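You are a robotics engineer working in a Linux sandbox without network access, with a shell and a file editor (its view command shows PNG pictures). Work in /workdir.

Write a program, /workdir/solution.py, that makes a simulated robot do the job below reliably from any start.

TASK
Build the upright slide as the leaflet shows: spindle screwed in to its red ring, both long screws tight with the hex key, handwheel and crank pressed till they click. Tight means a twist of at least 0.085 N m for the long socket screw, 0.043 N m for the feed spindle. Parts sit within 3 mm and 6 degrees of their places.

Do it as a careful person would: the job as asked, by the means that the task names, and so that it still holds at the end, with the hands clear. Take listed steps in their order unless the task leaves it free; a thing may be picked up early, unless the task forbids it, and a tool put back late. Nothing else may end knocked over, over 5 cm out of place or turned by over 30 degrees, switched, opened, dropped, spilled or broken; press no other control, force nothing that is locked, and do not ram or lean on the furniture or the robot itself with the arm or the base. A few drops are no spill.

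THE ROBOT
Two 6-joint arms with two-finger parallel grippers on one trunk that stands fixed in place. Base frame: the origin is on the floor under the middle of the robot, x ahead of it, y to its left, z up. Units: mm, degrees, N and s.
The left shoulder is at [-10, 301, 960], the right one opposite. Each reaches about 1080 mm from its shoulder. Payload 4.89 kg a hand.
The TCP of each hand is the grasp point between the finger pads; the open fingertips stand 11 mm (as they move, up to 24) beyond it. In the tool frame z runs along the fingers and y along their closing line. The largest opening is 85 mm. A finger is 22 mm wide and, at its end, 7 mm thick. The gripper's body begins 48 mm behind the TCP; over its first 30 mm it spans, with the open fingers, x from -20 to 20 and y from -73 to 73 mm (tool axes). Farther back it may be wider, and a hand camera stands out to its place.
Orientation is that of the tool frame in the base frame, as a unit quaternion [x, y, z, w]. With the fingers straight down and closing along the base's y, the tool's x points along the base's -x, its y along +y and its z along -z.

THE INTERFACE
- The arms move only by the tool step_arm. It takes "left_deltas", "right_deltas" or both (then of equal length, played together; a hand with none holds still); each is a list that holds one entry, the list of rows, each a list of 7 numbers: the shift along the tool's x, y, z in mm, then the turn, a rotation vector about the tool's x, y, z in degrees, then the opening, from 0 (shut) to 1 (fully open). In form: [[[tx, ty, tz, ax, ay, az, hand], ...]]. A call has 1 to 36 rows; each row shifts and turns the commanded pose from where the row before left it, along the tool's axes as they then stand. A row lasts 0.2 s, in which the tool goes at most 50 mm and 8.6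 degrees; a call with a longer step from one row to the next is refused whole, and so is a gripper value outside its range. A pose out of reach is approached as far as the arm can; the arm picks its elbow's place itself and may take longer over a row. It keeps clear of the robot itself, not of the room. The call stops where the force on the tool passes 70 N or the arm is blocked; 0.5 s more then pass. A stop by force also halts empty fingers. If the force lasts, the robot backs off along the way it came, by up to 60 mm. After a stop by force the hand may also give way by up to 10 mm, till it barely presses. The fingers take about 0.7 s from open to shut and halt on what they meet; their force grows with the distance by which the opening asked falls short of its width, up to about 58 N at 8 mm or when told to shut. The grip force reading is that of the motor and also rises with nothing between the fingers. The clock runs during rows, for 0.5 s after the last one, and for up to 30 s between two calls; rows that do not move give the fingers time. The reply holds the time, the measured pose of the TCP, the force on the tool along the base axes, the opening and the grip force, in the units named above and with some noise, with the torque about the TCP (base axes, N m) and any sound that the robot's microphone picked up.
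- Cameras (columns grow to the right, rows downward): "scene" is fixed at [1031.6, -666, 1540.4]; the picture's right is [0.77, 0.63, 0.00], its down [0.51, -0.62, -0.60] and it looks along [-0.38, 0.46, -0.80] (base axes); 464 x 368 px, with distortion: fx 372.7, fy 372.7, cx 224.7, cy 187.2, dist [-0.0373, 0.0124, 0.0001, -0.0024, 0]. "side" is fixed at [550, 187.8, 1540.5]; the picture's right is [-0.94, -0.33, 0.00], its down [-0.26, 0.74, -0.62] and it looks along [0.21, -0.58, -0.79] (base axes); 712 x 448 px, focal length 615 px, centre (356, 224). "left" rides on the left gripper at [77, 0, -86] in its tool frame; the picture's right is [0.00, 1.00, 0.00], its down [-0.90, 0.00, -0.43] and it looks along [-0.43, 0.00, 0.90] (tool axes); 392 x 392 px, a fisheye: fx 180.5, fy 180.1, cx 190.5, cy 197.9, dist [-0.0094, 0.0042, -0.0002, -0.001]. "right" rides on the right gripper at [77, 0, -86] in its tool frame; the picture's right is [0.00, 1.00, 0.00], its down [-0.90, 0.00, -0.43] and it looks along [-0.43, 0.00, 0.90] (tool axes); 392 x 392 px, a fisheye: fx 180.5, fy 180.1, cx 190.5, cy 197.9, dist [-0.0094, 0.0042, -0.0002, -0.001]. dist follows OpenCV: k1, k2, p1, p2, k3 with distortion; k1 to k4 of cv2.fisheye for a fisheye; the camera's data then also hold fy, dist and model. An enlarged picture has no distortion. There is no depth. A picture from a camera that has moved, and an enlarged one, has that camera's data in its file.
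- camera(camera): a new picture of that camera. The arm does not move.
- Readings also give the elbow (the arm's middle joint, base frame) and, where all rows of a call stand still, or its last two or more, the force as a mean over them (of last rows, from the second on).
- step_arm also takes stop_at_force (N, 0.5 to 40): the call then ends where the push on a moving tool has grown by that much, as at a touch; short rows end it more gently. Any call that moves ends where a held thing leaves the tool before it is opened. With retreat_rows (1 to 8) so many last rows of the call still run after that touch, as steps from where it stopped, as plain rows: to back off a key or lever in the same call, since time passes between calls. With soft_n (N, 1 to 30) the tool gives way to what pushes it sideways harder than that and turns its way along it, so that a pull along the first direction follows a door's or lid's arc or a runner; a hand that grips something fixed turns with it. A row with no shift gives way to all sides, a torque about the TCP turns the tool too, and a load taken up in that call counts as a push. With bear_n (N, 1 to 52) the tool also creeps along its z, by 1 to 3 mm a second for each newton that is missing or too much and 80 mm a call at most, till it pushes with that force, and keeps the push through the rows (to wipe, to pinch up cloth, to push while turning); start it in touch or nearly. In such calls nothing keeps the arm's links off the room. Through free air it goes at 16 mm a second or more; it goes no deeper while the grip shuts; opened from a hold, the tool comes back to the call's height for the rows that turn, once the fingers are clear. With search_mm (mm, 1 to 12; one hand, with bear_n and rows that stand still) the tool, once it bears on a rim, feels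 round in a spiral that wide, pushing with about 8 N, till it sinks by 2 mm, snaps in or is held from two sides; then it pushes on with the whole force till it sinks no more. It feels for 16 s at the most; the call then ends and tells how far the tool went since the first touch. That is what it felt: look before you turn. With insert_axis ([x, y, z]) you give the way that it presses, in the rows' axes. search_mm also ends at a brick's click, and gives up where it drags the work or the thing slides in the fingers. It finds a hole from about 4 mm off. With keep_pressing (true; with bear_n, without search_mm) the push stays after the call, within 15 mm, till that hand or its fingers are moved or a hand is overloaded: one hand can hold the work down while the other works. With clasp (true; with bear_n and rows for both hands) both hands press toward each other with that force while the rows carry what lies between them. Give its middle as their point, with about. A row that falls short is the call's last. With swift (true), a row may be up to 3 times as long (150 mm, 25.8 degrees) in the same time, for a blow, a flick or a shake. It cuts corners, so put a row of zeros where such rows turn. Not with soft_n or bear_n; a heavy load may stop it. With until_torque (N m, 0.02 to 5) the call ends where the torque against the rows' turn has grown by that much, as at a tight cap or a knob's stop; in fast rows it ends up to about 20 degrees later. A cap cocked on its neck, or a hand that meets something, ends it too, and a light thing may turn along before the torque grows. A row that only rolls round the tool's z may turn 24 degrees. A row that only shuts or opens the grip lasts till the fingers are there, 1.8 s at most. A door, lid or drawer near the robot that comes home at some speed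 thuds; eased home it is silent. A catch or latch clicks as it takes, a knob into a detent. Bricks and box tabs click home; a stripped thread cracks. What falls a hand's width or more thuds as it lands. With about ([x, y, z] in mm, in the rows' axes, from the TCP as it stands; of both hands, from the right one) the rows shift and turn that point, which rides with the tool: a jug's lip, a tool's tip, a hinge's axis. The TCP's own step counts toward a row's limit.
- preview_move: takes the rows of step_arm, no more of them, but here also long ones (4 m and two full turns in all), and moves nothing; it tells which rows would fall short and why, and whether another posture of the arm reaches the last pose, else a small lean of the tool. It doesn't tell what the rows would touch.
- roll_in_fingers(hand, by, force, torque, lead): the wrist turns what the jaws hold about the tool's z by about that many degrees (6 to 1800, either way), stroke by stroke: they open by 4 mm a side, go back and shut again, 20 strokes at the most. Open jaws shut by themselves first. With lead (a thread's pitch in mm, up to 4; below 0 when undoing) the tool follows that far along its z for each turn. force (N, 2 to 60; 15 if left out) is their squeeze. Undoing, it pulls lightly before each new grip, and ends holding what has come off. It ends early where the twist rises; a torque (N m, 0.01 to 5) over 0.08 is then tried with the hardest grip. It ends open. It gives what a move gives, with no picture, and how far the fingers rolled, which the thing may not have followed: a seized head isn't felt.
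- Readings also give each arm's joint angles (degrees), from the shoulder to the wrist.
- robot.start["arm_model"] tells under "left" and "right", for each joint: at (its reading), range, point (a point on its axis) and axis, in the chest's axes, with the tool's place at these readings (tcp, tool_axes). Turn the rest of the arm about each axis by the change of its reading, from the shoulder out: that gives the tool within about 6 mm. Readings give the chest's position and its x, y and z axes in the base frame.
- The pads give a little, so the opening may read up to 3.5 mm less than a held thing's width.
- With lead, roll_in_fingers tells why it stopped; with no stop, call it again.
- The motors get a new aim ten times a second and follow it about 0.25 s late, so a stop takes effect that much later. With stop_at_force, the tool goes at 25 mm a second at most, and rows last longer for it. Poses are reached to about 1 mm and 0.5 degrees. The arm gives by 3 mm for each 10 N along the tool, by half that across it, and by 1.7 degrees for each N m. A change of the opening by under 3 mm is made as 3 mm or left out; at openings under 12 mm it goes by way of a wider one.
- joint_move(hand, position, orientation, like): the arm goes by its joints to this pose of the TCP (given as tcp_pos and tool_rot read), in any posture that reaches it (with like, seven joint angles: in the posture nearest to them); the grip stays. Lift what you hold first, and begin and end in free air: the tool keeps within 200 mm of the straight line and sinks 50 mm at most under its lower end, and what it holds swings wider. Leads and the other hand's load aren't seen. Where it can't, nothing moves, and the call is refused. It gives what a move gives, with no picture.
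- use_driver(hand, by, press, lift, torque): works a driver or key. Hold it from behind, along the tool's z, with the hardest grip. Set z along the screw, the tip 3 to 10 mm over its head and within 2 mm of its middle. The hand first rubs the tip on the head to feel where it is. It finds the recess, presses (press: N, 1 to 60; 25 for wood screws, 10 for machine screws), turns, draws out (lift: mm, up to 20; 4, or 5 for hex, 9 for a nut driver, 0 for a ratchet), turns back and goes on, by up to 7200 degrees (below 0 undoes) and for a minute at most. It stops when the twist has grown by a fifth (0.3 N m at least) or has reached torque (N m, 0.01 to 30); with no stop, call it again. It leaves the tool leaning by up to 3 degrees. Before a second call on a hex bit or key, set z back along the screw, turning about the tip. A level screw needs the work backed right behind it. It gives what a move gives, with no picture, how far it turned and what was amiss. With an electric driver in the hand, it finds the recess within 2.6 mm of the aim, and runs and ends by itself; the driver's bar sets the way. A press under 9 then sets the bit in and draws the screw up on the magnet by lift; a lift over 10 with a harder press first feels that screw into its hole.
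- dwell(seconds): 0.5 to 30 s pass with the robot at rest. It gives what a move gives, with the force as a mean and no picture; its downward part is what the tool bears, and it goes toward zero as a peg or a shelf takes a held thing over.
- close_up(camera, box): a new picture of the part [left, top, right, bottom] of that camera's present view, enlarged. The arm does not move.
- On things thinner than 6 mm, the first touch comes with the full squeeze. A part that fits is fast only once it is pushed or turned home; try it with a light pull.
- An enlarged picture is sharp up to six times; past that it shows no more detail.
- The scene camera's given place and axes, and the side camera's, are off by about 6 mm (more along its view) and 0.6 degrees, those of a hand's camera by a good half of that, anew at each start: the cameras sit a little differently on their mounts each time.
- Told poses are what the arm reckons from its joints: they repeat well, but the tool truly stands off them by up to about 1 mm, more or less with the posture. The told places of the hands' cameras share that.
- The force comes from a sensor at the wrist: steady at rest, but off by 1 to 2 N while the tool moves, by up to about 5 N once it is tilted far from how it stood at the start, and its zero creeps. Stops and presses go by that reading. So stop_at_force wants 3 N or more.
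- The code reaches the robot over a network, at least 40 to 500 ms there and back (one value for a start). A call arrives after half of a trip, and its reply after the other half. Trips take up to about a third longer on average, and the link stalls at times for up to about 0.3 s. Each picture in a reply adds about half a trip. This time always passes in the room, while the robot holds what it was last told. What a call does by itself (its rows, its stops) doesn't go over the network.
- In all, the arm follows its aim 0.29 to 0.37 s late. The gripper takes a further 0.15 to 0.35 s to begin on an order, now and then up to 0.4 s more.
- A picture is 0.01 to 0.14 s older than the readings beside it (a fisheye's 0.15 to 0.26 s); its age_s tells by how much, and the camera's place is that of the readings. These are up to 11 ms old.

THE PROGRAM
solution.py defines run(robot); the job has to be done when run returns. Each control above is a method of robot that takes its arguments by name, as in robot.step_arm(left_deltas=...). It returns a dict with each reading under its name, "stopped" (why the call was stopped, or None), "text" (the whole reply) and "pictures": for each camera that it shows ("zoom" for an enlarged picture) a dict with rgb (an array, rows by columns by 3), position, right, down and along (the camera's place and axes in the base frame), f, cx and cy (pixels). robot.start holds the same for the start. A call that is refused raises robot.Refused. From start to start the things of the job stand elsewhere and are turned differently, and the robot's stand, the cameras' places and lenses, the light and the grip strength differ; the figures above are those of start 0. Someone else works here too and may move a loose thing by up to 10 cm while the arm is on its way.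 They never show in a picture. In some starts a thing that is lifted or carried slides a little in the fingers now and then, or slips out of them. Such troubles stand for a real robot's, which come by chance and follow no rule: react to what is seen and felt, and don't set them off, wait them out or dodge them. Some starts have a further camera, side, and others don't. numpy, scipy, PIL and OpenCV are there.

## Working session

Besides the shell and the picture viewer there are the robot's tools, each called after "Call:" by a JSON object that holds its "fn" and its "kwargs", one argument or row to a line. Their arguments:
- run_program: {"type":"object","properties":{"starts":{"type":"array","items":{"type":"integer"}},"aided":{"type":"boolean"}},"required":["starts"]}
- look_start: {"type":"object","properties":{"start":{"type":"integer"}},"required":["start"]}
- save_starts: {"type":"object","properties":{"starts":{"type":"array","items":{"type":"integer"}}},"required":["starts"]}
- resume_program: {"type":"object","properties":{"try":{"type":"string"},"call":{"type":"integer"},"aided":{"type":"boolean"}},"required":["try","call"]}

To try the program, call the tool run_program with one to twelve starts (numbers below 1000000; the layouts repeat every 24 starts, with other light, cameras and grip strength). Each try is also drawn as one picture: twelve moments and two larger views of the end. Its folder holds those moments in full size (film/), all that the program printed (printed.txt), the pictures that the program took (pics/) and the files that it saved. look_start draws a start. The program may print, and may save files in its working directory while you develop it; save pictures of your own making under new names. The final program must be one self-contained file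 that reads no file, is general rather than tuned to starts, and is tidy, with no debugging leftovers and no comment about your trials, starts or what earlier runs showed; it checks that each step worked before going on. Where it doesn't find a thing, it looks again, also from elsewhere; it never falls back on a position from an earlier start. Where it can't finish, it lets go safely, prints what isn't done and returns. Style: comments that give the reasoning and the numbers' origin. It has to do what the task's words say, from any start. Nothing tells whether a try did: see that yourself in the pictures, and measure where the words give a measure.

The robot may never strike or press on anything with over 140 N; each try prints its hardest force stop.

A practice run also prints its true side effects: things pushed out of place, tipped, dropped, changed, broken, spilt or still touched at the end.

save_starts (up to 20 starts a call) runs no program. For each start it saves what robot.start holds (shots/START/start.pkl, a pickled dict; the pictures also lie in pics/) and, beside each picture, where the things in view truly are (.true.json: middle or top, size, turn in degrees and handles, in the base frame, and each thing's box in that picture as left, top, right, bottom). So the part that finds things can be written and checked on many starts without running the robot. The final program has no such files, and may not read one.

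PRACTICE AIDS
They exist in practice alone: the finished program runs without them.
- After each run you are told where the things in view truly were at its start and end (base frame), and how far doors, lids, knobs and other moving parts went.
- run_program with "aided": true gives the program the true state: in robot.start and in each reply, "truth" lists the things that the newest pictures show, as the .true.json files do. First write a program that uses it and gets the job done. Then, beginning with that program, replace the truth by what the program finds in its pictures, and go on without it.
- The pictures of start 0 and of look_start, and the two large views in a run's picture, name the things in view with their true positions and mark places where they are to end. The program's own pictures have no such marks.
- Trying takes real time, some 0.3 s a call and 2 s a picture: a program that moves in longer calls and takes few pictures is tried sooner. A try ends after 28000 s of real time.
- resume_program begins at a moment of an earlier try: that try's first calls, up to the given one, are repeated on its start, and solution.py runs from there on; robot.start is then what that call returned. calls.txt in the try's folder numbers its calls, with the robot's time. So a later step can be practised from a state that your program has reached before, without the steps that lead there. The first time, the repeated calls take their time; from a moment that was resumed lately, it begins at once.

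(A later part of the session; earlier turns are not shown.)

```bash
cd /workdir; n=$(grep -n "('table', 0)" runs/056_start269/log.txt | head -1 | cut -d: -f1); sed -n "$((n-18)),$((n+95))p" runs/056_start269/log.txt | cut -c1-235
```

```text
[ 312.0|164]   match22 find_again table q0.97 [-0.01 -0.15 -0.49] [ 664.34 -271.79  740.88] 
[ 312.0|164]   match23 find_again face q0.81 [ 0.17 -8.01  0.68] [ 664.4  -271.78  740.88] 
[ 319.1|167]   settle [ -0.5    0.03 -14.32] 0.30 [ 0.2  -0.37 -0.42] 0.30
[ 322.1|168]     step_arm {'stop_at_force': 6} [668.0, -271.8, 783.1] F [-0.8, -0.4, -1.1] T [0.06, -0.12, 0.01] w 47.9 
[ 325.2|170] pick ('table', '[ 668.3  -272.37  782.78] z[-0. -0. -1.] yaw -98', 48, 'w', 34.0, 'hold', '[-0.56 -4.   42.32] z[ 0. -0. -1.] yaw -180') cpu 0.0
[ 333.5|173] look tilt 0 dist 250 f 450 cpu 0.3
[ 333.5|173]   match24 find_again foot q0.99 [-0.15  0.92 -0.93] [ 794.13 -252.16  740.88] 
[ 335.8|175] look tilt 0 dist 169 f 562 cpu 0.2
[ 335.8|175]   match25 aim face q0.86 [0.05 0.32] [ 783.97 -230.12  852.88] 
[ 335.8|175]   match26 aim face q0.92 [0.18 0.7 ] [ 804.53 -273.18  852.88] 
[ 338.6|177]   match27 hold table q0.95 [-0.13 -0.1   0.25  0.34 -0.27  1.86] [ 793.44 -251.59  870.1 ] 
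[ 338.6|177] measure_hold (True, '[-0.68 -3.7  44.19] z[-0. -0. -1.] yaw -180') cpu 0.7
[ 341.4|178]   settle [  0.75  -0.03 -14.23] 0.56 [ 0.02 -0.05  0.34] 0.38
[ 345.2|179]     step_arm {'stop_at_force': 8, 'soft_n': 3} [791.1, -253.9, 875.7] F [-0.8, 0.0, -1.4] T [0.0, -0.11, 0.0] w 33.7 
[ 349.0|180]     step_arm {'stop_at_force': 8, 'soft_n': 3} [791.4, -253.8, 851.7] F [0.0, -0.5, -1.7] T [0.07, 0.03, 0.02] w 33.7 
[ 352.9|181]     step_arm {'stop_at_force': 8, 'soft_n': 3} [791.8, -254.1, 827.7] F [-0.8, -1.1, -1.9] T [0.15, -0.08, 0.0] w 33.7 
[ 355.9|182]     step_arm {'stop_at_force': 8, 'soft_n': 3} [791.5, -254.1, 815.8] F [-0.4, -0.4, 0.7] T [0.08, -0.02, 0.01] w 33.7 stopped in row 12 (right hand): the force on the tool changed by as mu
[ 355.9|182] lower_onto ('miss', array([ 0.6 , -0.12,  0.77])) cpu 0.8
[ 360.6|185] attempt ('=======', 'fit', [('table', 0)], True) cpu 2.1
[ 364.5|188] look tilt 0 dist 190 f 832 cpu 0.2
[ 364.5|188]   match28 inspect spindle q0.64 [1.17 0.06] [ 775.32 -138.67  744.88] 
[ 372.6|192]   settle [ -0.3    0.1  -15.09] 0.21 [ 0.4  -0.6   0.31] 0.21 [-0.2  -0.3  -0.09] 0.21
[ 375.7|193]     step_arm {'stop_at_force': 6} [775.5, -139.2, 830.1] F [-0.2, -0.7, -0.3] T [0.08, -0.05, 0.01] w 24.5 
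[ 379.6|195] pick ('spindle', '[ 775.4  -140.4   830.01] z[-0.    0.02 -1.  ] yaw 110', 24, 'w', 9.9, 'hold', '[ 0.96 -0.   85.32] z[ 0. -0. -1.] yaw 20') cpu 0.0
[ 385.1|198] look tilt 0 dist 250 f 413 cpu 0.3
[ 385.1|198]   match29 find_again foot q1.00 [ 0.03 -0.62  0.44] [ 793.51 -251.72  740.88] 
[ 387.7|200] look tilt 0 dist 140 f 831 cpu 0.2
[ 387.7|200]   match30 aim face q0.88 [ 1.17 -0.02] [ 794.68 -251.74  812.88] 
[ 387.7|201]   match31 hold spindle q0.86 [-0.26  0.2   1.04  0.07 -1.61] [ 869.89 -248.95  774.91] 
[ 387.7|201] measure_hold (True, '[ 2.29  0.51 83.7 ] z[-0.02 -0.   -1.  ] yaw 20') cpu 0.6
[ 392.6|204]   match32 seat spindle q0.86 [0.02] [ 794.83 -251.52  830.86] 
[ 392.6|204] measure_hold (True, '[ 2.29  0.51 83.72] z[-0.02 -0.   -1.  ] yaw 20') cpu 0.2
[ 394.9|205]   settle [ -0.24  -0.15 -14.98] 0.21 [-0.04 -0.25  0.02] 0.21
[ 396.8|206]     step_arm {'stop_at_force': 8, 'soft_n': 3} [795.6, -251.5, 896.1] F [-0.8, -0.6, 0.2] T [0.09, -0.13, 0.01] w 9.9 stopped in row 7 (right hand): the force on the tool changed by as muc
[ 396.8|207]   match33 seat spindle q0.83 [-0.02] [ 794.81 -251.43  812.38] 
[ 396.8|207] measure_hold (True, '[ 2.29  0.51 83.7 ] z[-0.02 -0.   -1.  ] yaw 20') cpu 0.2
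[ 399.1|208]   settle [ 0.66 -0.25  2.  ] 0.21 [0.23 0.15 0.4 ] 0.23
[ 401.0|209]     step_arm {'stop_at_force': 8, 'soft_n': 3} [796.4, -251.7, 896.2] F [0.0, -0.2, 0.6] T [0.08, -0.15, 0.01] w 9.9 stopped in row 7 (right hand): the force on the tool changed by as muc
[ 401.0|210]   match34 seat spindle q0.80 [-0.08] [ 795.81 -251.62  812.55] 
[ 401.0|210] measure_hold (True, '[ 2.29  0.51 83.62] z[-0.02 -0.   -1.  ] yaw 20') cpu 0.2
[ 403.3|211]   settle [-1.51  0.64  2.  ] 0.25 [0.26 0.04 0.5 ] 0.21
[ 405.0|212]     step_arm {'stop_at_force': 8, 'soft_n': 3} [795.2, -251.1, 896.4] F [-0.4, 0.1, -1.8] T [-0.03, -0.11, -0.01] w 9.9 stopped in row 6 (right hand): the force on the tool changed by as muc
[ 405.0|213]   match35 seat spindle q0.80 [-0.01] [ 794.42 -251.04  812.75] 
[ 405.0|213] measure_hold (True, '[ 2.29  0.51 83.62] z[-0.02 -0.   -1.  ] yaw 20') cpu 0.2
[ 407.3|214]   settle [-0.14 -1.34  2.  ] 0.21 [ 0.06 -0.08  0.2 ] 0.24
[ 409.0|215]     step_arm {'stop_at_force': 8, 'soft_n': 3} [795.2, -252.4, 896.5] F [-0.2, 0.6, -1.5] T [0.04, -0.07, 0.01] w 9.9 stopped in row 6 (right hand): the force on the tool changed by as muc
[ 409.0|216]   match36 seat spindle q0.82 [0.02] [ 794.4  -252.26  812.83] 
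[ 409.0|216] measure_hold (True, '[ 2.29  0.51 83.64] z[-0.02 -0.   -1.  ] yaw 20') cpu 0.2
[ 411.3|217]   settle [0.66 1.34 2.  ] 0.21 [-0.17  0.04  0.7 ] 0.23
[ 413.0|218]     step_arm {'stop_at_force': 8, 'soft_n': 3} [796.3, -251.1, 896.3] F [0.1, -0.8, -1.6] T [0.1, -0.05, 0.01] w 9.9 stopped in row 6 (right hand): the force on the tool changed by as muc
[ 413.0|219]   match37 seat spindle q0.82 [0.01] [ 795.47 -251.05  812.62] 
[ 413.0|219] measure_hold (True, '[ 2.29  0.51 83.65] z[-0.02 -0.   -1.  ] yaw 20') cpu 0.2
[ 419.0|222]   settle [-1.64 -0.65  2.  ] 0.21 [-0.44 -0.25  0.  ] 0.21 [-0.34  0.45 -0.1 ] 0.21 [-0.04 -0.05  0.1 ] 0.21
[ 420.6|223]     step_arm {'stop_at_force': 8, 'soft_n': 3} [794.8, -251.9, 896.1] F [-0.6, -0.1, -1.6] T [0.03, -0.17, 0.01] w 9.9 stopped in row 5 (right hand): the force on the tool changed by as muc
[ 420.6|224]   match38 seat spindle q0.82 [0.01] [ 793.97 -251.83  812.41] 
[ 420.6|224] measure_hold (True, '[ 2.29  0.51 83.66] z[-0.02 -0.   -1.  ] yaw 20') cpu 0.2
[ 428.4|228]   settle [ 1.06 -0.54  2.  ] 0.21 [ 0.23 -0.34 -0.2 ] 0.23 [-0.37 -0.31  0.3 ] 0.22 [-0.27 -0.24  0.2 ] 0.23 [-0.37 -0.24 -0.3 ] 0.23
[ 430.3|229]     step_arm {'stop_at_force': 8, 'soft_n': 3} [796.2, -252.2, 896.3] F [-1.1, 0.4, -1.7] T [-0.01, -0.15, 0.01] w 9.9 stopped in row 7 (right hand): the force on the tool changed by as muc
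[ 430.3|230]   match39 seat spindle q0.81 [-0.03] [ 795.38 -252.08  812.65] 
[ 430.3|230] measure_hold (True, '[ 2.29  0.51 83.62] z[-0.02 -0.   -1.  ] yaw 20') cpu 0.2
[ 435.8|232] lower_onto RAISED the spindle does not go home
[ 435.8|232] ##   setback: the spindle does not go home
[ 440.1|234] look tilt 0 dist 250 f 401 cpu 0.3
[ 440.1|234]   match40 find_again foot q0.81 [-5.56  6.62  4.03] [ 800.13 -247.68  740.88] 
[ 440.1|234]   match41 find_again foot q0.81 [-5.66  6.64  4.1 ] [ 800.15 -247.62  740.88] 
[ 443.1|235]   confirm 17.8 mm 1.6 deg
[ 443.1|235] look RAISED the arm has fallen short
[ 443.1|235] ##   setback: the arm has fallen short
[ 444.1|236]   confirm 5.1 mm 0.3 deg
[ 447.8|237]   confirm 13.2 mm 1.6 deg
[ 450.0|238]     step_arm {'stop_at_force': 8} [783.1, -354.6, 1053.4] F [-0.3, -0.2, -1.9] T [0.04, -0.06, -0.03] w 9.5 
[ 456.4|241] look tilt 0 dist 200 f 812 cpu 0.3
[ 456.4|241]   match42 aim face q1.00 [-0.04 -0.73] [ 775.29 -139.73  776.88] 
[ 456.4|242]   match43 hold spindle q0.69 [-0.3  -0.    1.73  0.31  0.02] [807.68 -66.5  799.15] 
[ 456.4|242] measure_hold (True, '[ 3.36  0.36 85.31] z[-0.03 -0.01 -1.  ] yaw 20') cpu 0.6
[ 463.7|246]   match44 seat spindle q0.61 [0.01] [ 776.17 -139.43  794.42] 
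[ 463.7|246] measure_hold (True, '[ 3.36  0.36 85.32] z[-0.03 -0.01 -1.  ] yaw 20') cpu 0.2
[ 466.0|247]   settle [ -0.93  -0.25 -14.54] 0.35 [ 0.07 -0.15  0.06] 0.35
[ 469.3|248]     step_arm {'stop_at_force': 8, 'soft_n': 3} [775.3, -139.4, 850.8] F [-0.7, -0.7, -0.1] T [0.09, -0.11, 0.01] w 9.5 stopped in row 14 (right hand): the force on the tool changed by as mu
[ 469.3|249]   match45 seat spindle q0.63 [0.01] [ 775.08 -139.7   765.4 ] 
[ 469.3|249] measure_hold (True, '[ 3.36  0.36 85.33] z[-0.03 -0.01 -1.  ] yaw 20') cpu 0.2
[ 477.1|253]   settle [ 0.97 -0.05  2.  ] 0.35 [-0.33 -0.15  0.8 ] 0.35 [-0.13 -0.35 -0.1 ] 0.35 [0.37 0.35 0.1 ] 0.35 [-0.23 -0.15 -0.1 ] 0.35
[ 478.8|254]     step_arm {'stop_at_force': 8, 'soft_n': 3} [776.8, -139.3, 850.9] F [0.0, -1.1, 0.9] T [0.11, 0.0, 0.01] w 9.5 stopped in row 6 (right hand): the force on the tool changed by as muc
[ 478.8|255]   match46 seat spindle q0.63 [0.02] [ 776.59 -139.61  765.5 ] 
[ 478.8|255] measure_hold (True, '[ 3.36  0.36 85.34] z[-0.03 -0.01 -1.  ] yaw 20') cpu 0.2
[ 486.6|259]   settle [-1.73  0.54  2.  ] 0.35 [ 0.07 -0.46 -0.1 ] 0.35 [ 0.17 -0.46  0.3 ] 0.35 [0.07 1.04 0.  ] 0.35 [-0.23 -0.06  0.3 ] 0.35
[ 488.4|260]     step_arm {'stop_at_force': 8, 'soft_n': 3} [775.7, -138.6, 850.6] F [0.3, -0.4, -0.2] T [0.07, 0.0, 0.01] w 9.5 stopped in row 6 (right hand): the force on the tool changed by as muc
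[ 488.4|261]   match47 seat spindle q0.62 [0.] [ 775.51 -138.87  765.19] 
[ 488.4|261] measure_hold (True, '[ 3.36  0.36 85.35] z[-0.03 -0.01 -1.  ] yaw 20') cpu 0.2
[ 490.7|262]   settle [-0.63 -1.54  2.  ] 0.35 [-0.13  0.06  0.2 ] 0.35
[ 492.4|263]     step_arm {'stop_at_force': 8, 'soft_n': 3} [775.3, -140.3, 850.6] F [-0.1, 0.0, -0.2] T [-0.01, -0.03, 0.01] w 9.5 stopped in row 6 (right hand): the force on the tool changed by as muc
[ 492.4|264]   match48 seat spindle q0.62 [0.01] [ 775.05 -140.6   765.17] 
[ 492.4|264] measure_hold (True, '[ 3.36  0.36 85.36] z[-0.03 -0.01 -1.  ] yaw 20') cpu 0.2
[ 494.6|265]   settle [0.57 1.54 2.  ] 0.35 [-0.03 -0.26  0.2 ] 0.35
[ 496.4|266]     step_arm {'stop_at_force': 8, 'soft_n': 3} [775.8, -138.4, 850.8] F [-0.6, -0.2, -0.1] T [-0.02, -0.03, 0.01] w 9.5 stopped in row 6 (right hand): the force on the tool changed by as muc
[ 496.4|267]   match49 seat spindle q0.62 [0.01] [ 775.58 -138.68  765.37] 
[ 496.4|267] measure_hold (True, '[ 3.36  0.36 85.37] z[-0.03 -0.01 -1.  ] yaw 20') cpu 0.2
[ 504.1|271]   settle [-1.13 -1.05  2.  ] 0.35 [-0.63  0.05  0.6 ] 0.35 [-0.63  0.05  0.3 ] 0.35 [ 0.47  0.45 -0.2 ] 0.35 [-0.23 -0.25 -0.5 ] 0.35
[ 505.9|272]     step_arm {'stop_at_force': 8, 'soft_n': 3} [775.0, -139.2, 850.7] F [0.1, 0.1, 0.4] T [-0.01, -0.01, 0.01] w 9.5 stopped in row 6 (right hand): the force on the tool changed by as muc
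[ 505.9|273]   match50 seat spindle q0.61 [0.] [ 774.83 -139.47  765.25] 
[ 505.9|273] measure_hold (True, '[ 3.36  0.36 85.38] z[-0.03 -0.01 -1.  ] yaw 20') cpu 0.2
[ 508.1|274]   settle [ 0.87 -0.94  2.  ] 0.35 [-0.13 -0.14  0.3 ] 0.35
[ 509.9|275]     step_arm {'stop_at_force': 8, 'soft_n': 3} [776.3, -140.2, 850.7] F [-0.4, -0.5, 0.8] T [0.03, -0.07, 0.02] w 9.5 stopped in row 6 (right hand): the force on the tool changed by as muc
[ 509.9|276]   match51 seat spindle q0.60 [0.01] [ 776.05 -140.45  765.25] 
[ 509.9|276] measure_hold (True, '[ 3.36  0.36 85.39] z[-0.03 -0.01 -1.  ] yaw 20') cpu 0.2
[ 512.3|277] lower_onto RAISED the spindle does not go home
[ 512.3|277] stand RAISED the spindle does not go home
[ 512.3|277] ##   setback: the spindle does not go home
[ 516.6|280] look tilt 0 dist 250 f 402 cpu 0.2
[ 516.6|280]   match52 find_again foot q0.82 [ 0.13 -1.22 -1.2 ] [ 798.91 -248.88  740.88] 
[ 516.6|280]   match53 find_again foot q0.87 [ 0.09 -1.23 -1.22] [ 798.91 -248.9   740.88] 
[ 519.6|282] look tilt 0 dist 140 f 806 cpu 0.2
[ 519.6|282]   match54 aim face q0.30 [0.19 3.47] [ 799.1  -245.43  812.88] 
[ 519.6|282] ##   setback: the seat is not to be seen
```

View /workdir/runs/056_start269/film.png

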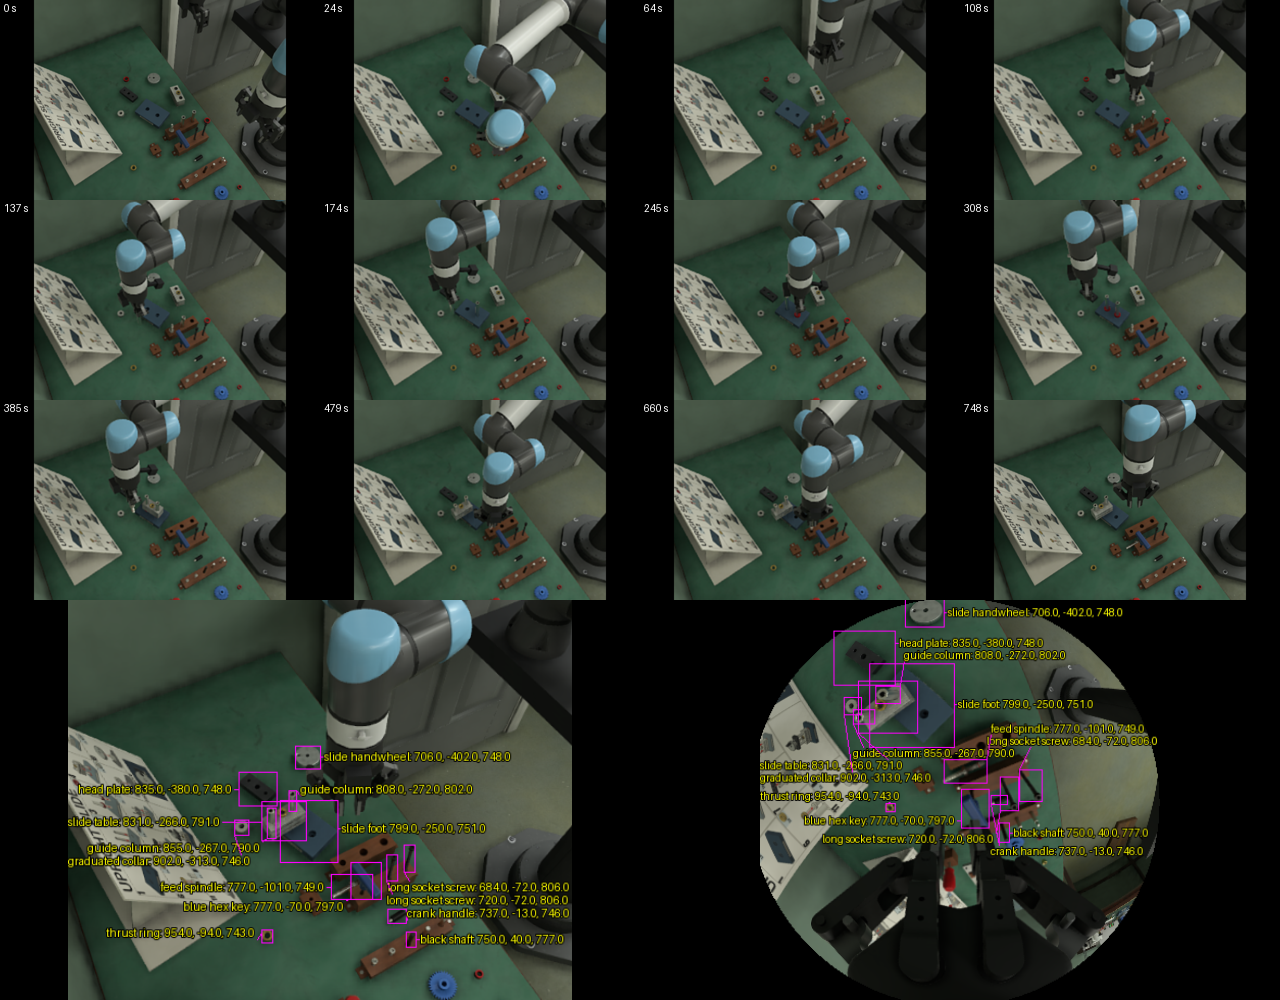

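```bash
cd /workdir && wc -l p?_*.py && cat p6_job.py
```

```text
   340 p1_shapes.py
   254 p2_vision.py
   268 p3_bench.py
   525 p4_hand.py
   109 p5_grasp.py
   968 p6_job.py
  2464 total


# ------------------------------------------------------------------------------------ finding

class Lookout:
    """Keeps what is known of the bench up to date."""

    def __init__(self, robot):
        self.robot, self.bench = robot, Bench()
        self.hands = [Hand(robot, name, self.bench) for name in ("left", "right")]
        self.hands[0].other, self.hands[1].other = self.hands[::-1]
        self.hand = None  # the one that works
        self.built = []  # the foot and what has been fitted
        self.lost = []  # the parts whose places aren't known
        self.pictures = []  # of surveys that did not find them all
        self.setbacks = 0  # in all
        self.tries = 0  # that have failed at the present step

    def named(self, kind):
        return [part for part in self.bench.parts if part.name == kind]

    def unfitted(self, kind):
        for part in self.named(kind):
            if part not in self.built:
                return part
        raise Setback(f"the {kind} has not been found")

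    @property
    def foot(self):
        return self.built[0] if self.built else self.unfitted("foot")

    @property
    def key(self):
        return self.unfitted("key")

    def find_bench(self):
        """Finds the racks, picks the nearer arm for the work and calibrates its camera."""
        pictures, bench = self.robot.start["pictures"], self.bench
        if self.setbacks:
            for hand in self.hands:
                hand.draw_in()
            pictures = {name: self.robot.camera(camera=name)["pictures"][name] for name in pictures}
        score, frame = rack_guesses([Picture(data) for data in pictures.values()])[0]
        if score < 0.15:
            raise Setback("the racks are not to be seen")
        bench.set_frame(frame)
        hand = self.hand = min(self.hands, key=lambda hand: length(hand.shoulder - bench.middle))
        hand.other.park()
        hand.set_fingers(0)
        picture = hand.look(Thing(RACKS, frame).middle, 230, 270)

        def fit_racks(frame, plays):
            found = match(picture, Thing(RACKS, frame), plays)
            if found.quality < 0.5:
                raise Setback("the racks are not where they seemed to be")
            bench.set_frame(found.pose)

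        def column_tops():
            return np.array([column.top for column in self.named("column")])

        fit_racks(frame, flat_play(Thing(RACKS, frame).middle, 30, 6) + [Play(Z, 8)])
        sightings = hand.sight(column_tops())
        tops = hand.calibrate(sightings, column_tops(), height_error=10)
        # Pictures give the height to 2 mm only, which is too coarse for the flat parts.
        tops += hand.touch(tops[0]) * Z
        hand.rise(15)
        tops = hand.calibrate(sightings, tops, height_error=0.1)
        picture.pose = picture.tool @ hand.mount
        fit_racks(shift((tops - column_tops()).mean(0)) @ bench.frame, flat_play(tops.mean(0), 1, 2))
        self.lost = [Thing(SHAPES[kind], None, kind) for kind in LOOSE_PARTS]

    def overview(self):
        """Pictures that cover the mat; after a setback they are taken from other places."""
        self.bench.unsurveyed = True
        if self.hand.held is None:
            self.hand.set_fingers(0)
        aside = 40 * upright((0, 0, 0), 140 * self.setbacks)[:3, 0] * (self.setbacks > 0)
        pictures = []
        # The fingers hide a corner of each picture, so the views overlap by half.
        for row, y in enumerate((90, -60, -210, -360)):
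            for x in (-20, 95, 210)[::(-1) ** row]:
                with contextlib.suppress(Unreachable):
                    pictures.append(self.hand.look(carry(self.bench.frame, aside + [x, y, 0]), 290, 320))
        return pictures

    def survey(self):
        """Looks over the mat for the parts whose places aren't known, the large ones first."""
        self.pictures = self.pictures[-12:] + self.overview()
        self.bench.find_leaflet(self.pictures)
        for part in sorted(self.lost, key=lambda part: -np.prod(part.shape.high - part.shape.low)):
            poses = self.bench.recognise(self.pictures, part)
            if part.has_fallen:  # with so many ways to lie, only a close look tells
                poses.sort(key=lambda pose: sum(length(pose[:3, 3] - spot) < 25 for spot in part.missed_at))
                sightings = (self.look_for(part, pose) for pose in poses[:4])
                poses = (pose for pose in sightings if pose is not None)
            pose = next(iter(poses), None)
            if pose is not None:
                part.pose, part.hole = pose, None
            if pose is not None or part.hole:  # what is not on the mat may be in its hole after all
                self.lost.remove(part)
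                self.bench.parts.append(part)
        if self.lost:
            missing = ", ".join(part.name for part in self.lost)
            for part in self.lost:
                part.has_fallen = True
            # It may have been taken for another part, so the next survey starts afresh.
            for part in self.loose():
                self.lose(part)
            raise Setback(f"not found: {missing}")
        self.bench.unsurveyed, self.pictures = False, []

    def look_for(self, part, pose):
        """How a fallen part lies that is thought to have about this pose; None if it isn't there."""
        spot, field = Thing(part.shape, pose).middle, length(part.shape.high - part.shape.low) + 50
        level_hand = tool_pose(spot, heading(-self.hand.pose[:3, 0]))
        with contextlib.suppress(Unreachable):
            picture = self.hand.look(spot, field, max(160, 1.45 * field), level_hand)
            for pose in self.bench.recognise([picture], part, least_quality=0.72):
                return which_way_up(picture, part, pose)
        return None

    def loose(self):
        """The parts that lie on the mat."""
        return [part for part in self.bench.parts
                if part not in self.built and part is not self.hand.held and not part.hole]

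    def lose(self, part):
        self.bench.parts.remove(part)
        self.lost.append(part)

    def find_again(self, picture, part):
        """The pose of a part that lies on the mat near where it was, or None."""
        found = match_lying(picture, part, 10, 8)
        if found.quality < 0.9:
            found = max(found, match_lying(picture, part, 30, 15), key=lambda found: found.quality)
        # A block that has been pushed along itself still has three quarters of its edges in
        # line.  Only once it has been searched for in vain is a low quality put down to the light.
        return found.pose if found.quality > (0.8 if self.tries < 2 else 0.6) else None

    def inspect(self, part):
        """Measures a part that is not yet fitted from straight above."""
        top = part.middle + (part.corners()[:, 2].max() - part.middle[2]) * Z
        field = 2 * length(part.corners()[:, :2] - top[:2]).max() + 20
        picture = self.hand.look(top, field, max(160, 1.45 * field)).behind(self.bench.known)
        if part.hole:
            pivot = carry(part.pose, part.hole.depth / 2 * Z)
            plays = [Play(Z, 12, pivot)] * (part.name == "key")
            lean = min(np.degrees(2 / part.hole.depth), 8)  # the holes are up to 2 mm too wide
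            found = match(picture, part, plays + [Play(axis, lean, pivot) for axis in (X, Y)])
            pose = found.pose if found.quality > 0.6 else None
        else:
            pose = self.find_again(picture, part)
        if pose is None:
            self.lose(part)
            raise Setback(f"the {part.name} is not where it was")
        part.pose = pose
        if part.name == "handwheel":
            _, part.pose = find_crank_hole(picture, pose)
            part.pose = match(picture, part, [Play(Z, 3, part.position)]).pose

    def look_at_foot(self, like=None):
        """A picture from high enough over the slide for its upper parts not to hide the foot."""
        top = self.foot.top
        stack = max(part.corners()[:, 2].max() for part in self.built) - top[2]
        return self.hand.look(top, 170, 250 + stack * (stack > 110), like)

    def track_foot(self, like=None):
        """Measures the foot afresh and moves all that is built with it."""
        foot = self.foot
        pose = self.find_again(self.look_at_foot(like).behind(self.bench.parts), foot)
        motion = (self.search_foot() if pose is None else pose) @ inverse(foot.pose)
        for part in self.built:
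            part.pose = motion @ part.pose

    def search_foot(self):
        """The pose of a foot that has been pushed aside, which is taken to turn it but little."""
        pictures, was = self.overview(), self.foot.pose
        pose = next(iter(self.bench.recognise(pictures, self.foot, instead_of=self.built)), None)
        self.bench.unsurveyed = False
        if pose is None:
            raise Setback("the foot is not to be found")
        return pose if pose[:3, 0] @ was[:3, 0] > 0 else pose @ turn(Z, 180)

    def aim(self, marks, like):
        """The motion that takes these faces from where they should be to where they are seen."""
        expected = np.array([mark.position for mark in marks])
        middle = expected.mean(0)
        field = 45 + length(expected[-1] - expected[0])
        picture = self.hand.look(middle, field, 140, like).behind(self.built)
        found = [match(picture, mark, flat_play(mark.position, 4.5)) for mark in marks]
        if min(mark.quality for mark in found) < 0.5:
            raise Setback("the seat is not to be seen")
        seen = np.array([mark.pose[:3, 3] for mark in found])
        spin = wrapped(heading(seen[-1] - seen[0]) - heading(expected[-1] - expected[0]))
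        return shift(seen.mean(0) - middle) @ turn(Z, spin, middle)


# ----------------------------------------------------------------------------------- handling

NUDGES = [0 * X] + [0.8 * upright((0, 0, 0), angle)[:3, 0] for angle in (0, 120, 240, 60, 180, 300)]
HEIGHT_SLACK = 2.0  # felt heights repeat to 0.7 mm, and the arm is off by up to 1 mm
FITTING_LEANS = (0, 10, -10)
ANY_LEAN = (0, 15, -15, 25, -25, 35, -35, 45, -45, 55, -55)
TIPPING_LEANS = (20, -20, 35, -35, 45, -45)  # a part that lies is stood up by a quarter turn of the hand
LAYING_LEANS = (0, 15, -15, 30, -30, 45, -45, -55, -65, -75)  # past 45, the camera would touch the mat


def leaning(hold, lean):
    """How a part that is held like this stands if the hand has this lean."""
    return tool_pose((0, 0, 0), 0, lean) @ hold


class Handler(Lookout):
    """Picks parts up and puts them down."""

    def __init__(self, robot):
        super().__init__(robot)
        self.bad_grasps = []  # the tool's poses at grasps that have just gone wrong
        self.origin = None  # the pose and hole from which the held part was taken

    def plans(self, part, places, lift):
        """The grasps with which a part can be taken up and fitted at one of the places."""
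        leans = FITTING_LEANS if part.pose[2, 2] > 0.9 else TIPPING_LEANS
        if part.hole and part is self.key:  # it can't be moved nearer first
            leans = FITTING_LEANS + (20, -20, 30, -30)
        verdicts = {}
        for grasp in grasps(self.hand, part, leans, GRIPS[part.name][0]):
            # Grasps that differ only by a round part's own spin fare alike at the places.
            kind = tuple((grasp.hold[:3, 2:] if len(places) > 2 else grasp.hold[:3]).round(1).flat)
            if kind not in verdicts:
                verdicts[kind] = best_placing(self.hand, part, grasp.hold, grasp.width, places, lift)
            if verdicts[kind] is not None:
                yield grasp

    def is_usable(self, grasp):
        """Whether there is a way to a grasp and it is unlike those that have gone wrong."""
        return (all(length(rotation_between(grasp.pose, pose)) > 12 or length((grasp.pose - pose)[:3, 3]) > 25
                    for pose in self.bad_grasps) and self.hand.route(self.approach(grasp)) is not None)

    def approach(self, grasp):
        return self.hand.raised(shift(HOVER * Z) @ grasp.pose, grasp.pose[2, 3] + HOVER + 15)

    def fetch(self, part, places, lift):
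        """Takes up a part such that it can be fitted at one of the places from `lift` above."""
        def choose():
            return next(filter(self.is_usable, itertools.islice(self.plans(part, places, lift), 10)), None)

        for _ in range(4):
            self.inspect(part)
            grasp = choose()
            if grasp is not None:
                return self.pick(part, grasp)
            if part.hole:
                break
            self.relocate(part, choose)
        self.bad_grasps.clear()
        raise Setback(f"no way to take hold of the {part.name}")

    def pick(self, part, grasp):
        hand, hole = self.hand, part.hole
        hand.travel(self.approach(grasp))
        hand.set_fingers(grasp.opening)
        hand.settle(shift(HOVER * Z) @ grasp.pose, within=0.5)
        self.bad_grasps.append(grasp.pose)
        if hand.lower(hand.pose[2, 3] - grasp.pose[2, 3], force=6, step=2.5):
            short = hand.pose[2, 3] - grasp.pose[2, 3]
            hand.rise(1 if short < 2 else HOVER)
            if short >= 2:
                raise Setback(f"the fingers met something above the {part.name}")
        hand.set_fingers(0)
        if not -4 < hand.width - grasp.width < 2.5:
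            hand.set_fingers(grasp.opening)
            hand.rise(HOVER)
            raise Setback(f"the fingers did not close on the {part.name}")
        self.bad_grasps.clear()
        self.origin = part.pose, hole
        # Closing has centred the part between the pads.
        hold = inverse(hand.pose) @ part.pose
        hand.held, hand.held_width, hand.is_askew, part.hole = part, hand.width, False, None
        hand.hold = hand.rough_hold = shift(-(hold - grasp.hold)[1, 3] * Y) @ hold
        lift = hole.depth + 10 if hole else 18
        if hole and not hand.posture(shift(lift * Z) @ hand.pose):
            hand.line(self.tipping(hole) @ hand.pose)
        hand.rise(lift, step=8)

    def tipping(self, hole):
        """The lean toward the shoulder that a hole in the rack allows; it adds 8 mm to the reach."""
        inward = (self.hand.shoulder - hole.pose[:3, 3]) * [1, 1, 0]
        return turn(np.cross(Z, inward / length(inward)), 1.5, carry(hole.pose, hole.depth / 2 * Z))

    def free_spots(self, part):
        """Points on the mat and well in reach at which a part can lie; near and roomy ones come first."""
        hand, bench = self.hand, self.bench
        spots = carry(bench.frame, [[x, y, 0] for x in range(-40, 250, 25) for y in range(-440, 140, 25)])
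        reach = length((spots - hand.shoulder)[:, :2])
        room = bench.room(spots, [part]) - np.sort(part.shape.high - part.shape.low)[1] / 2
        fixed = hand.obstacles(ignore=bench.parts)
< truncated lines 306-657 >
...clear(0, 73, (0, 180), 5)))

    def has_spare_room(self):
        """Whether the foot has room even if it is set down a little off its place."""
        return all(suppose(self.foot, self.has_room, pose=shift(3 * way) @ self.foot.pose)
                   for way in (X, -X, Y, -Y))

    def ready_foot(self):
        self.put_away()
        self.return_key()
        for _ in range(4):
            self.inspect(self.foot)
            if self.has_room():
                # The foot is labelled on both sides, so the slots may as well face the robot.
                if self.foot.pose[:3, 1] @ (self.foot.position - self.hand.shoulder) < 0:
                    self.foot.pose = self.foot.pose @ turn(Z, 180)
                self.built = [self.foot]
                return
            self.relocate(self.foot, self.has_spare_room)
        raise Setback("no room round the foot")

    def lay_out(self):
        """Brings round the parts that the arm could not get at past the finished slide."""
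        def is_open(part):
            return suppose(self.foot, lambda: any(self.any_grasps(part)), shape=FINISHED_SLIDE)

        self.put_away()
        for part in itertools.filterfalse(is_open, self.loose()):
            self.inspect(part)
            self.move(part, functools.partial(is_open, part))

    def bring(self, seat, fall=0):
        """Fetches a part and holds it on its seat, or `fall` above; returns it and its place."""
        hand, entry = self.hand, seat.entry - seat.home - fall

        def places():
            return [self.foot.pose @ upright([seat.x, 0, seat.home + fall], spin) for spin in seat.spins]

        # Where trying again has not helped, a new grasp may.
        if hand.held is None or hand.held.name != seat.kind or self.tries in (2, 4):
            self.put_away()
            self.return_key()
            part = self.unfitted(seat.kind)
            if part.name in RACK_HOLES and not part.hole:
                # A rod that has fallen sits truer in the fingers if it is taken from its rack again.
                with contextlib.suppress(Unreachable):
                    self.rack(part)
            if hand.held is not part:
                self.put_away()
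                self.fetch(part, places(), entry + 12)
        part, like = hand.held, self.placing(places(), entry + 12) @ inverse(hand.hold)
        self.track_foot(like)
        marks = [Thing(shape, self.foot.pose @ shift([x, 0, z])) for shape, x, z in seat.marks]
        place = self.aim(marks, like) @ self.placing(places(), entry + 12)
        home = shift(-fall * Z) @ place
        try:
            self.lower_onto(place, entry, is_rest=not fall)
        except Dropped:
            part.pose = home
            if not self.is_seated(part):
                raise
        self.built.append(part)
        return part, home

    def fit(self, seat, fall=0):
        """Fits a part; one that could not be felt home is looked at afterward."""
        part, home = self.bring(seat, fall)
        if self.hand.held:
            self.let_go(home)
        if fall and not self.is_seated(part):
            self.built.remove(part)
            raise Dropped(part)

    def is_seated(self, part):
        """Whether a picture of the slide shows the part where it should be."""
        picture = self.look_at_foot()
        if part.name == "buffer ring":  # half hidden by its column, but unmistakably red
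            return picture.likeness(COLOURS[part.name], around(carry(part.pose, 8 * Z), 20)).max() > 0.4
        return match(picture.behind(self.built), part, flat_play(part.position, 1)).quality > 0.75

    def screw_in_spindle(self):
        """Rolls the spindle in by hand until its red ring stops it, and feels that it is down."""
        if self.built[-1].name != "spindle":
            self.bring(SPINDLE_SEAT)
        hand, spindle = self.hand, self.built[-1]
        if hand.held is spindle and length(carry(hand.hold, [0 * Z, 70 * Z])[:, :2]).max() > 1.5:
            self.let_go(spindle.pose)  # the wrist has to roll about the spindle's own axis
        if hand.held is not spindle:
            self.track_foot()
            self.regrip(spindle)
        hand.held = None
        for _ in range(5):
            stopped = hand.call("roll_in_fingers", hand=hand.name, by=1800, force=20,
                                torque=SPINDLE_TWIST, lead=SPINDLE_PITCH)
            if stopped:
                break
        hand.opening = hand.width
        hand.back_off()
        spindle.pose = self.foot.pose @ shift((SPINDLE_SEAT.home - SPINDLE_TRAVEL) * Z)
        proud = hand.touch(spindle.top)
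        hand.rise(15)
        if not stopped or "twist" not in stopped or proud > HEIGHT_SLACK:
            spindle.pose = shift(max(proud, 0) * Z) @ spindle.pose
            raise Setback("the spindle is not down to its ring")

    def regrip(self, part):
        """Shuts the fingers on a fitted part, from straight above."""
        hand = self.hand
        grasp = next(grasps(hand, part, [0], GRIPS[part.name][0]), None)
        if grasp is None:
            raise Setback(f"no room for the fingers round the {part.name}")
        hand.travel(shift(HOVER * Z) @ grasp.pose)
        hand.set_fingers(grasp.opening)
        hand.settle(shift(HOVER * Z) @ grasp.pose)
        if hand.lower(HOVER, force=6, step=2.5):
            hand.rise(HOVER)
            raise Setback(f"the fingers met something above the {part.name}")
        hand.set_fingers(0)
        if hand.width < grasp.width / 2:
            hand.rise(HOVER)
            self.built.remove(part)
            raise Dropped(part)

    def tighten(self, seat):
        """Drives a screw down with the key, which is taken anew from its rack if it has slid."""
        spot = carry(self.foot.pose, seat.x * X)
        screw = min(self.named("screw"), key=lambda screw: length(screw.position - spot))
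        for _ in range(8):
            if self.hand.held is not self.key or self.hand.slide > SLIDE:
                self.put_away()
            self.bring_key(screw)
            try:
                if self.drive(screw, self.foot.position[2] + seat.home - SCREW_TRAVEL):
                    return
            except Dropped:
                pose = moved_to(self.key.pose, screw.top - SOCKET_DEPTH * Z)
                self.origin = pose, Hole(pose, SOCKET_DEPTH, SCREW_HEAD)  # it may well stand in the socket
                raise
        raise Setback("the key does not stay put in the fingers")

    def bring_key(self, screw):
        """Holds the key over a screw's socket."""
        hand = self.hand
        if hand.held is None:
            if not self.key.hole:  # where it lies, it can't be gripped from behind
                self.return_key()
            self.fetch(self.key, [upright(screw.top, spin) for spin in EVERY_SPIN], 18)
        self.track_foot()
        head = Thing(SCREW_HEAD, shift(screw.top))
        screw.pose = self.aim([head], self.stroke_start(screw.top)) @ screw.pose
        self.check_hold()  # here, since the black tip would not show against the black plate
        if length(hand.hold[:2, 2]) > np.radians(3):
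            self.put_away()
            raise Setback("the key has turned in the fingers")
        hand.travel(shift(18 * Z) @ self.stroke_start(screw.top))
        hand.measure_hold(is_at_seat=True)

    def stroke_start(self, tip):
        """The tool's pose with the key's tip at this point and the wrist wound back for a stroke."""
        hand = self.hand
        pose = tool_pose(tip, heading(tip - hand.shoulder))
        for _ in range(3):
            pose = shift(tip - carry(pose, hand.hold[:3, 3])) @ pose
            posture = hand.posture(pose)
            if posture is None:
                raise Setback("the screw is out of reach")
            pose = pose @ turn(Z, posture[0] - STROKE_START)
        return shift(tip - carry(pose, hand.hold[:3, 3])) @ pose

    def drive(self, screw, bottom):
        """Turns a screw stroke by stroke until the twist rises with the screw at height `bottom`.

        The socket's countersink centres a tip that comes within 1 mm.  There the key takes the
        screw along by friction, and drops in as soon as their flats line up.  A stroke in which
        the key does not sink has missed the countersink, and the next is tried a little aside.
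        Returns False if the key has slid too far in the fingers to go on.
        """
        hand, key = self.hand, self.hand.held
        aim = tip = screw.top
        nudges = iter(NUDGES[1:])
        for _ in range(24):
            if hand.slide > SLIDE:
                return False
            hand.settle(self.stroke_start(tip + 4 * Z), hand.hold[:3, 3], within=0.5)
            hand.lower(18, force=4, step=1.5, soft_n=1.5)
            start, idle = key.position, hand.reading("torque")[2]
            stopped = hand.roll(STROKE, about=hand.hold[:3, 3].tolist(), bear_n=6, soft_n=2,
                                until_torque=0.7 * SCREW_TWIST)
            sunk = start[2] - key.position[2]
            is_tight = stopped and self.pull_tight(bottom + screw.shape.high[2], idle)
            if is_tight or sunk > 0.45:
                left = (screw.position[2] - bottom) * (not is_tight) - STROKE / 360 * SCREW_PITCH
                screw.pose = shift((bottom + max(left, 0) - screw.position[2]) * Z) @ screw.pose
            top = max(screw.top[2], key.position[2] + SOCKET_DEPTH)
            self.draw_key(top)
            if is_tight:
                return True
            nudge = 0 * X if sunk > 0.45 else next(nudges, None)
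            if nudge is None:
                break
            tip = (start if sunk > 0.45 else aim + 1.7 * nudge) * [1, 1, 0] + top * Z
            hand.roll(hand.wrist_roll - STROKE_START)
        raise Setback("the screw does not come tight")

    def pull_tight(self, top, idle):
        """After a stroke has been stopped: whether the screw's head is down at `top` and bears the twist."""
        hand = self.hand
        hand.measure_hold(is_at_seat=True)
        is_tight = False
        if hand.held.position[2] + SOCKET_DEPTH - top < HEIGHT_SLACK:
            # A stop slackens the twist, so it is built up again and read at rest.
            for _ in range(5):
                hand.roll(6, rest=3)
                is_tight = hand.reading("torque")[2] - idle > SCREW_TWIST
                if is_tight:
                    break
        hand.roll(-5)  # under twist the key might bind in the socket and lift the slide
        return is_tight

    def draw_key(self, top):
        """Lifts the key's tip clear of a screw's head, however far the key slides in the fingers."""
        hand = self.hand
        for _ in range(4):
            lacking = top + 4 - hand.held.position[2]
            if lacking < 1.5:
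                return
            # The push has wound the arm up by 3 mm, which the lift has to make good as well.
            hand.play([[0, 0, -(lacking + 3) / 2, 0, 0, 0]] * 2)
            hand.measure_hold(is_at_seat=True)

    def press(self):
        """Presses the part last fitted with shut fingertips, harder and harder until it clicks."""
        hand, part = self.hand, self.built[-1]
        hand.touch(part.top)
        hand.sounds.clear()
        for force in PRESS_FORCES:
            hand.play([np.zeros(6)] * 10, bear_n=force)
            if hand.sounds:
                break
        hand.back_off()
        if not hand.sounds:
            raise Setback(f"the {part.name} did not click")
        part.pose = shift(-1.2 * Z) @ part.pose

    def clear_hands(self):
        self.put_away()
        self.return_key()
        self.hand.travel(self.hand.raised(self.hand.pose, self.bench.height + 300))

    def give_up(self):
        """Puts down what is held, if need be right below the hand, and takes the hand away."""
        hand = self.hand

        def release():
            if hand.held is not None:
                hand.lower(hand.pose[2, 3] - self.bench.height, force=6)
                self.let_go(hand.held.pose)

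        if hand is not None:
            for step in (self.put_away, hand.regroup, self.put_away, release, self.return_key, release,
                         functools.partial(hand.rise, 100, stop_at_force=10)):
                with contextlib.suppress(Setback):
                    step()

    def steps(self):
        do = functools.partial
        return [("finding the bench", self.find_bench),
                ("setting out the foot", self.ready_foot),
                ("laying the parts out", self.lay_out),
                *[("fitting a column", do(self.fit, seat)) for seat in COLUMN_SEATS],
                *[("fitting a buffer ring", do(self.fit, seat, RING_FALL)) for seat in RING_SEATS],
                ("fitting the table", do(self.fit, TABLE_SEAT)),
                ("screwing the spindle in", self.screw_in_spindle),
                ("fitting the thrust ring", do(self.fit, THRUST_SEAT)),
                ("fitting the head plate", do(self.fit, PLATE_SEAT)),
                *[("putting a screw in", do(self.fit, seat)) for seat in SCREW_SEATS],
                *[("tightening a screw", do(self.tighten, seat)) for seat in SCREW_SEATS],
                ("putting the key back", self.return_key),
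                ("fitting the collar", do(self.fit, COLLAR_SEAT)),
                ("fitting the handwheel", do(self.fit, WHEEL_SEAT)),
                ("pressing the handwheel home", self.press),
                ("fitting the crank", do(self.fit, CRANK_SEAT)),
                ("pressing the crank home", self.press),
                ("clearing the hands", self.clear_hands)]

    def attempt(self, step):
        """Tries a step until it works; False if it never does."""
        is_cornered = False
        for self.tries in range(ATTEMPTS):
            try:
                if is_cornered:
                    self.hand.regroup()
                if self.hand and self.hand.is_askew:
                    self.put_away()
                if self.lost:
                    self.survey()
                for part in [part for part in self.bench.parts if part.has_fallen]:
                    self.recover(part)
                step()
                return True
            except Setback as trouble:
                print(f"  setback: {trouble}")
                self.setbacks += 1
                is_cornered = isinstance(trouble, Unreachable)
                if isinstance(trouble, Dropped):
                    # It is looked for where it came from first, and then all over the mat.
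                    trouble.part.pose, trouble.part.hole = self.origin
                    trouble.part.has_fallen = True
        return False


def run(robot):
    job = Job(robot)
    steps = job.steps()
    for number, (name, step) in enumerate(steps):
        if not job.attempt(step):
            job.give_up()
            print("Not done:", "; ".join(name for name, _ in steps[number:]))
            return
    print("The upright slide is built.")
```

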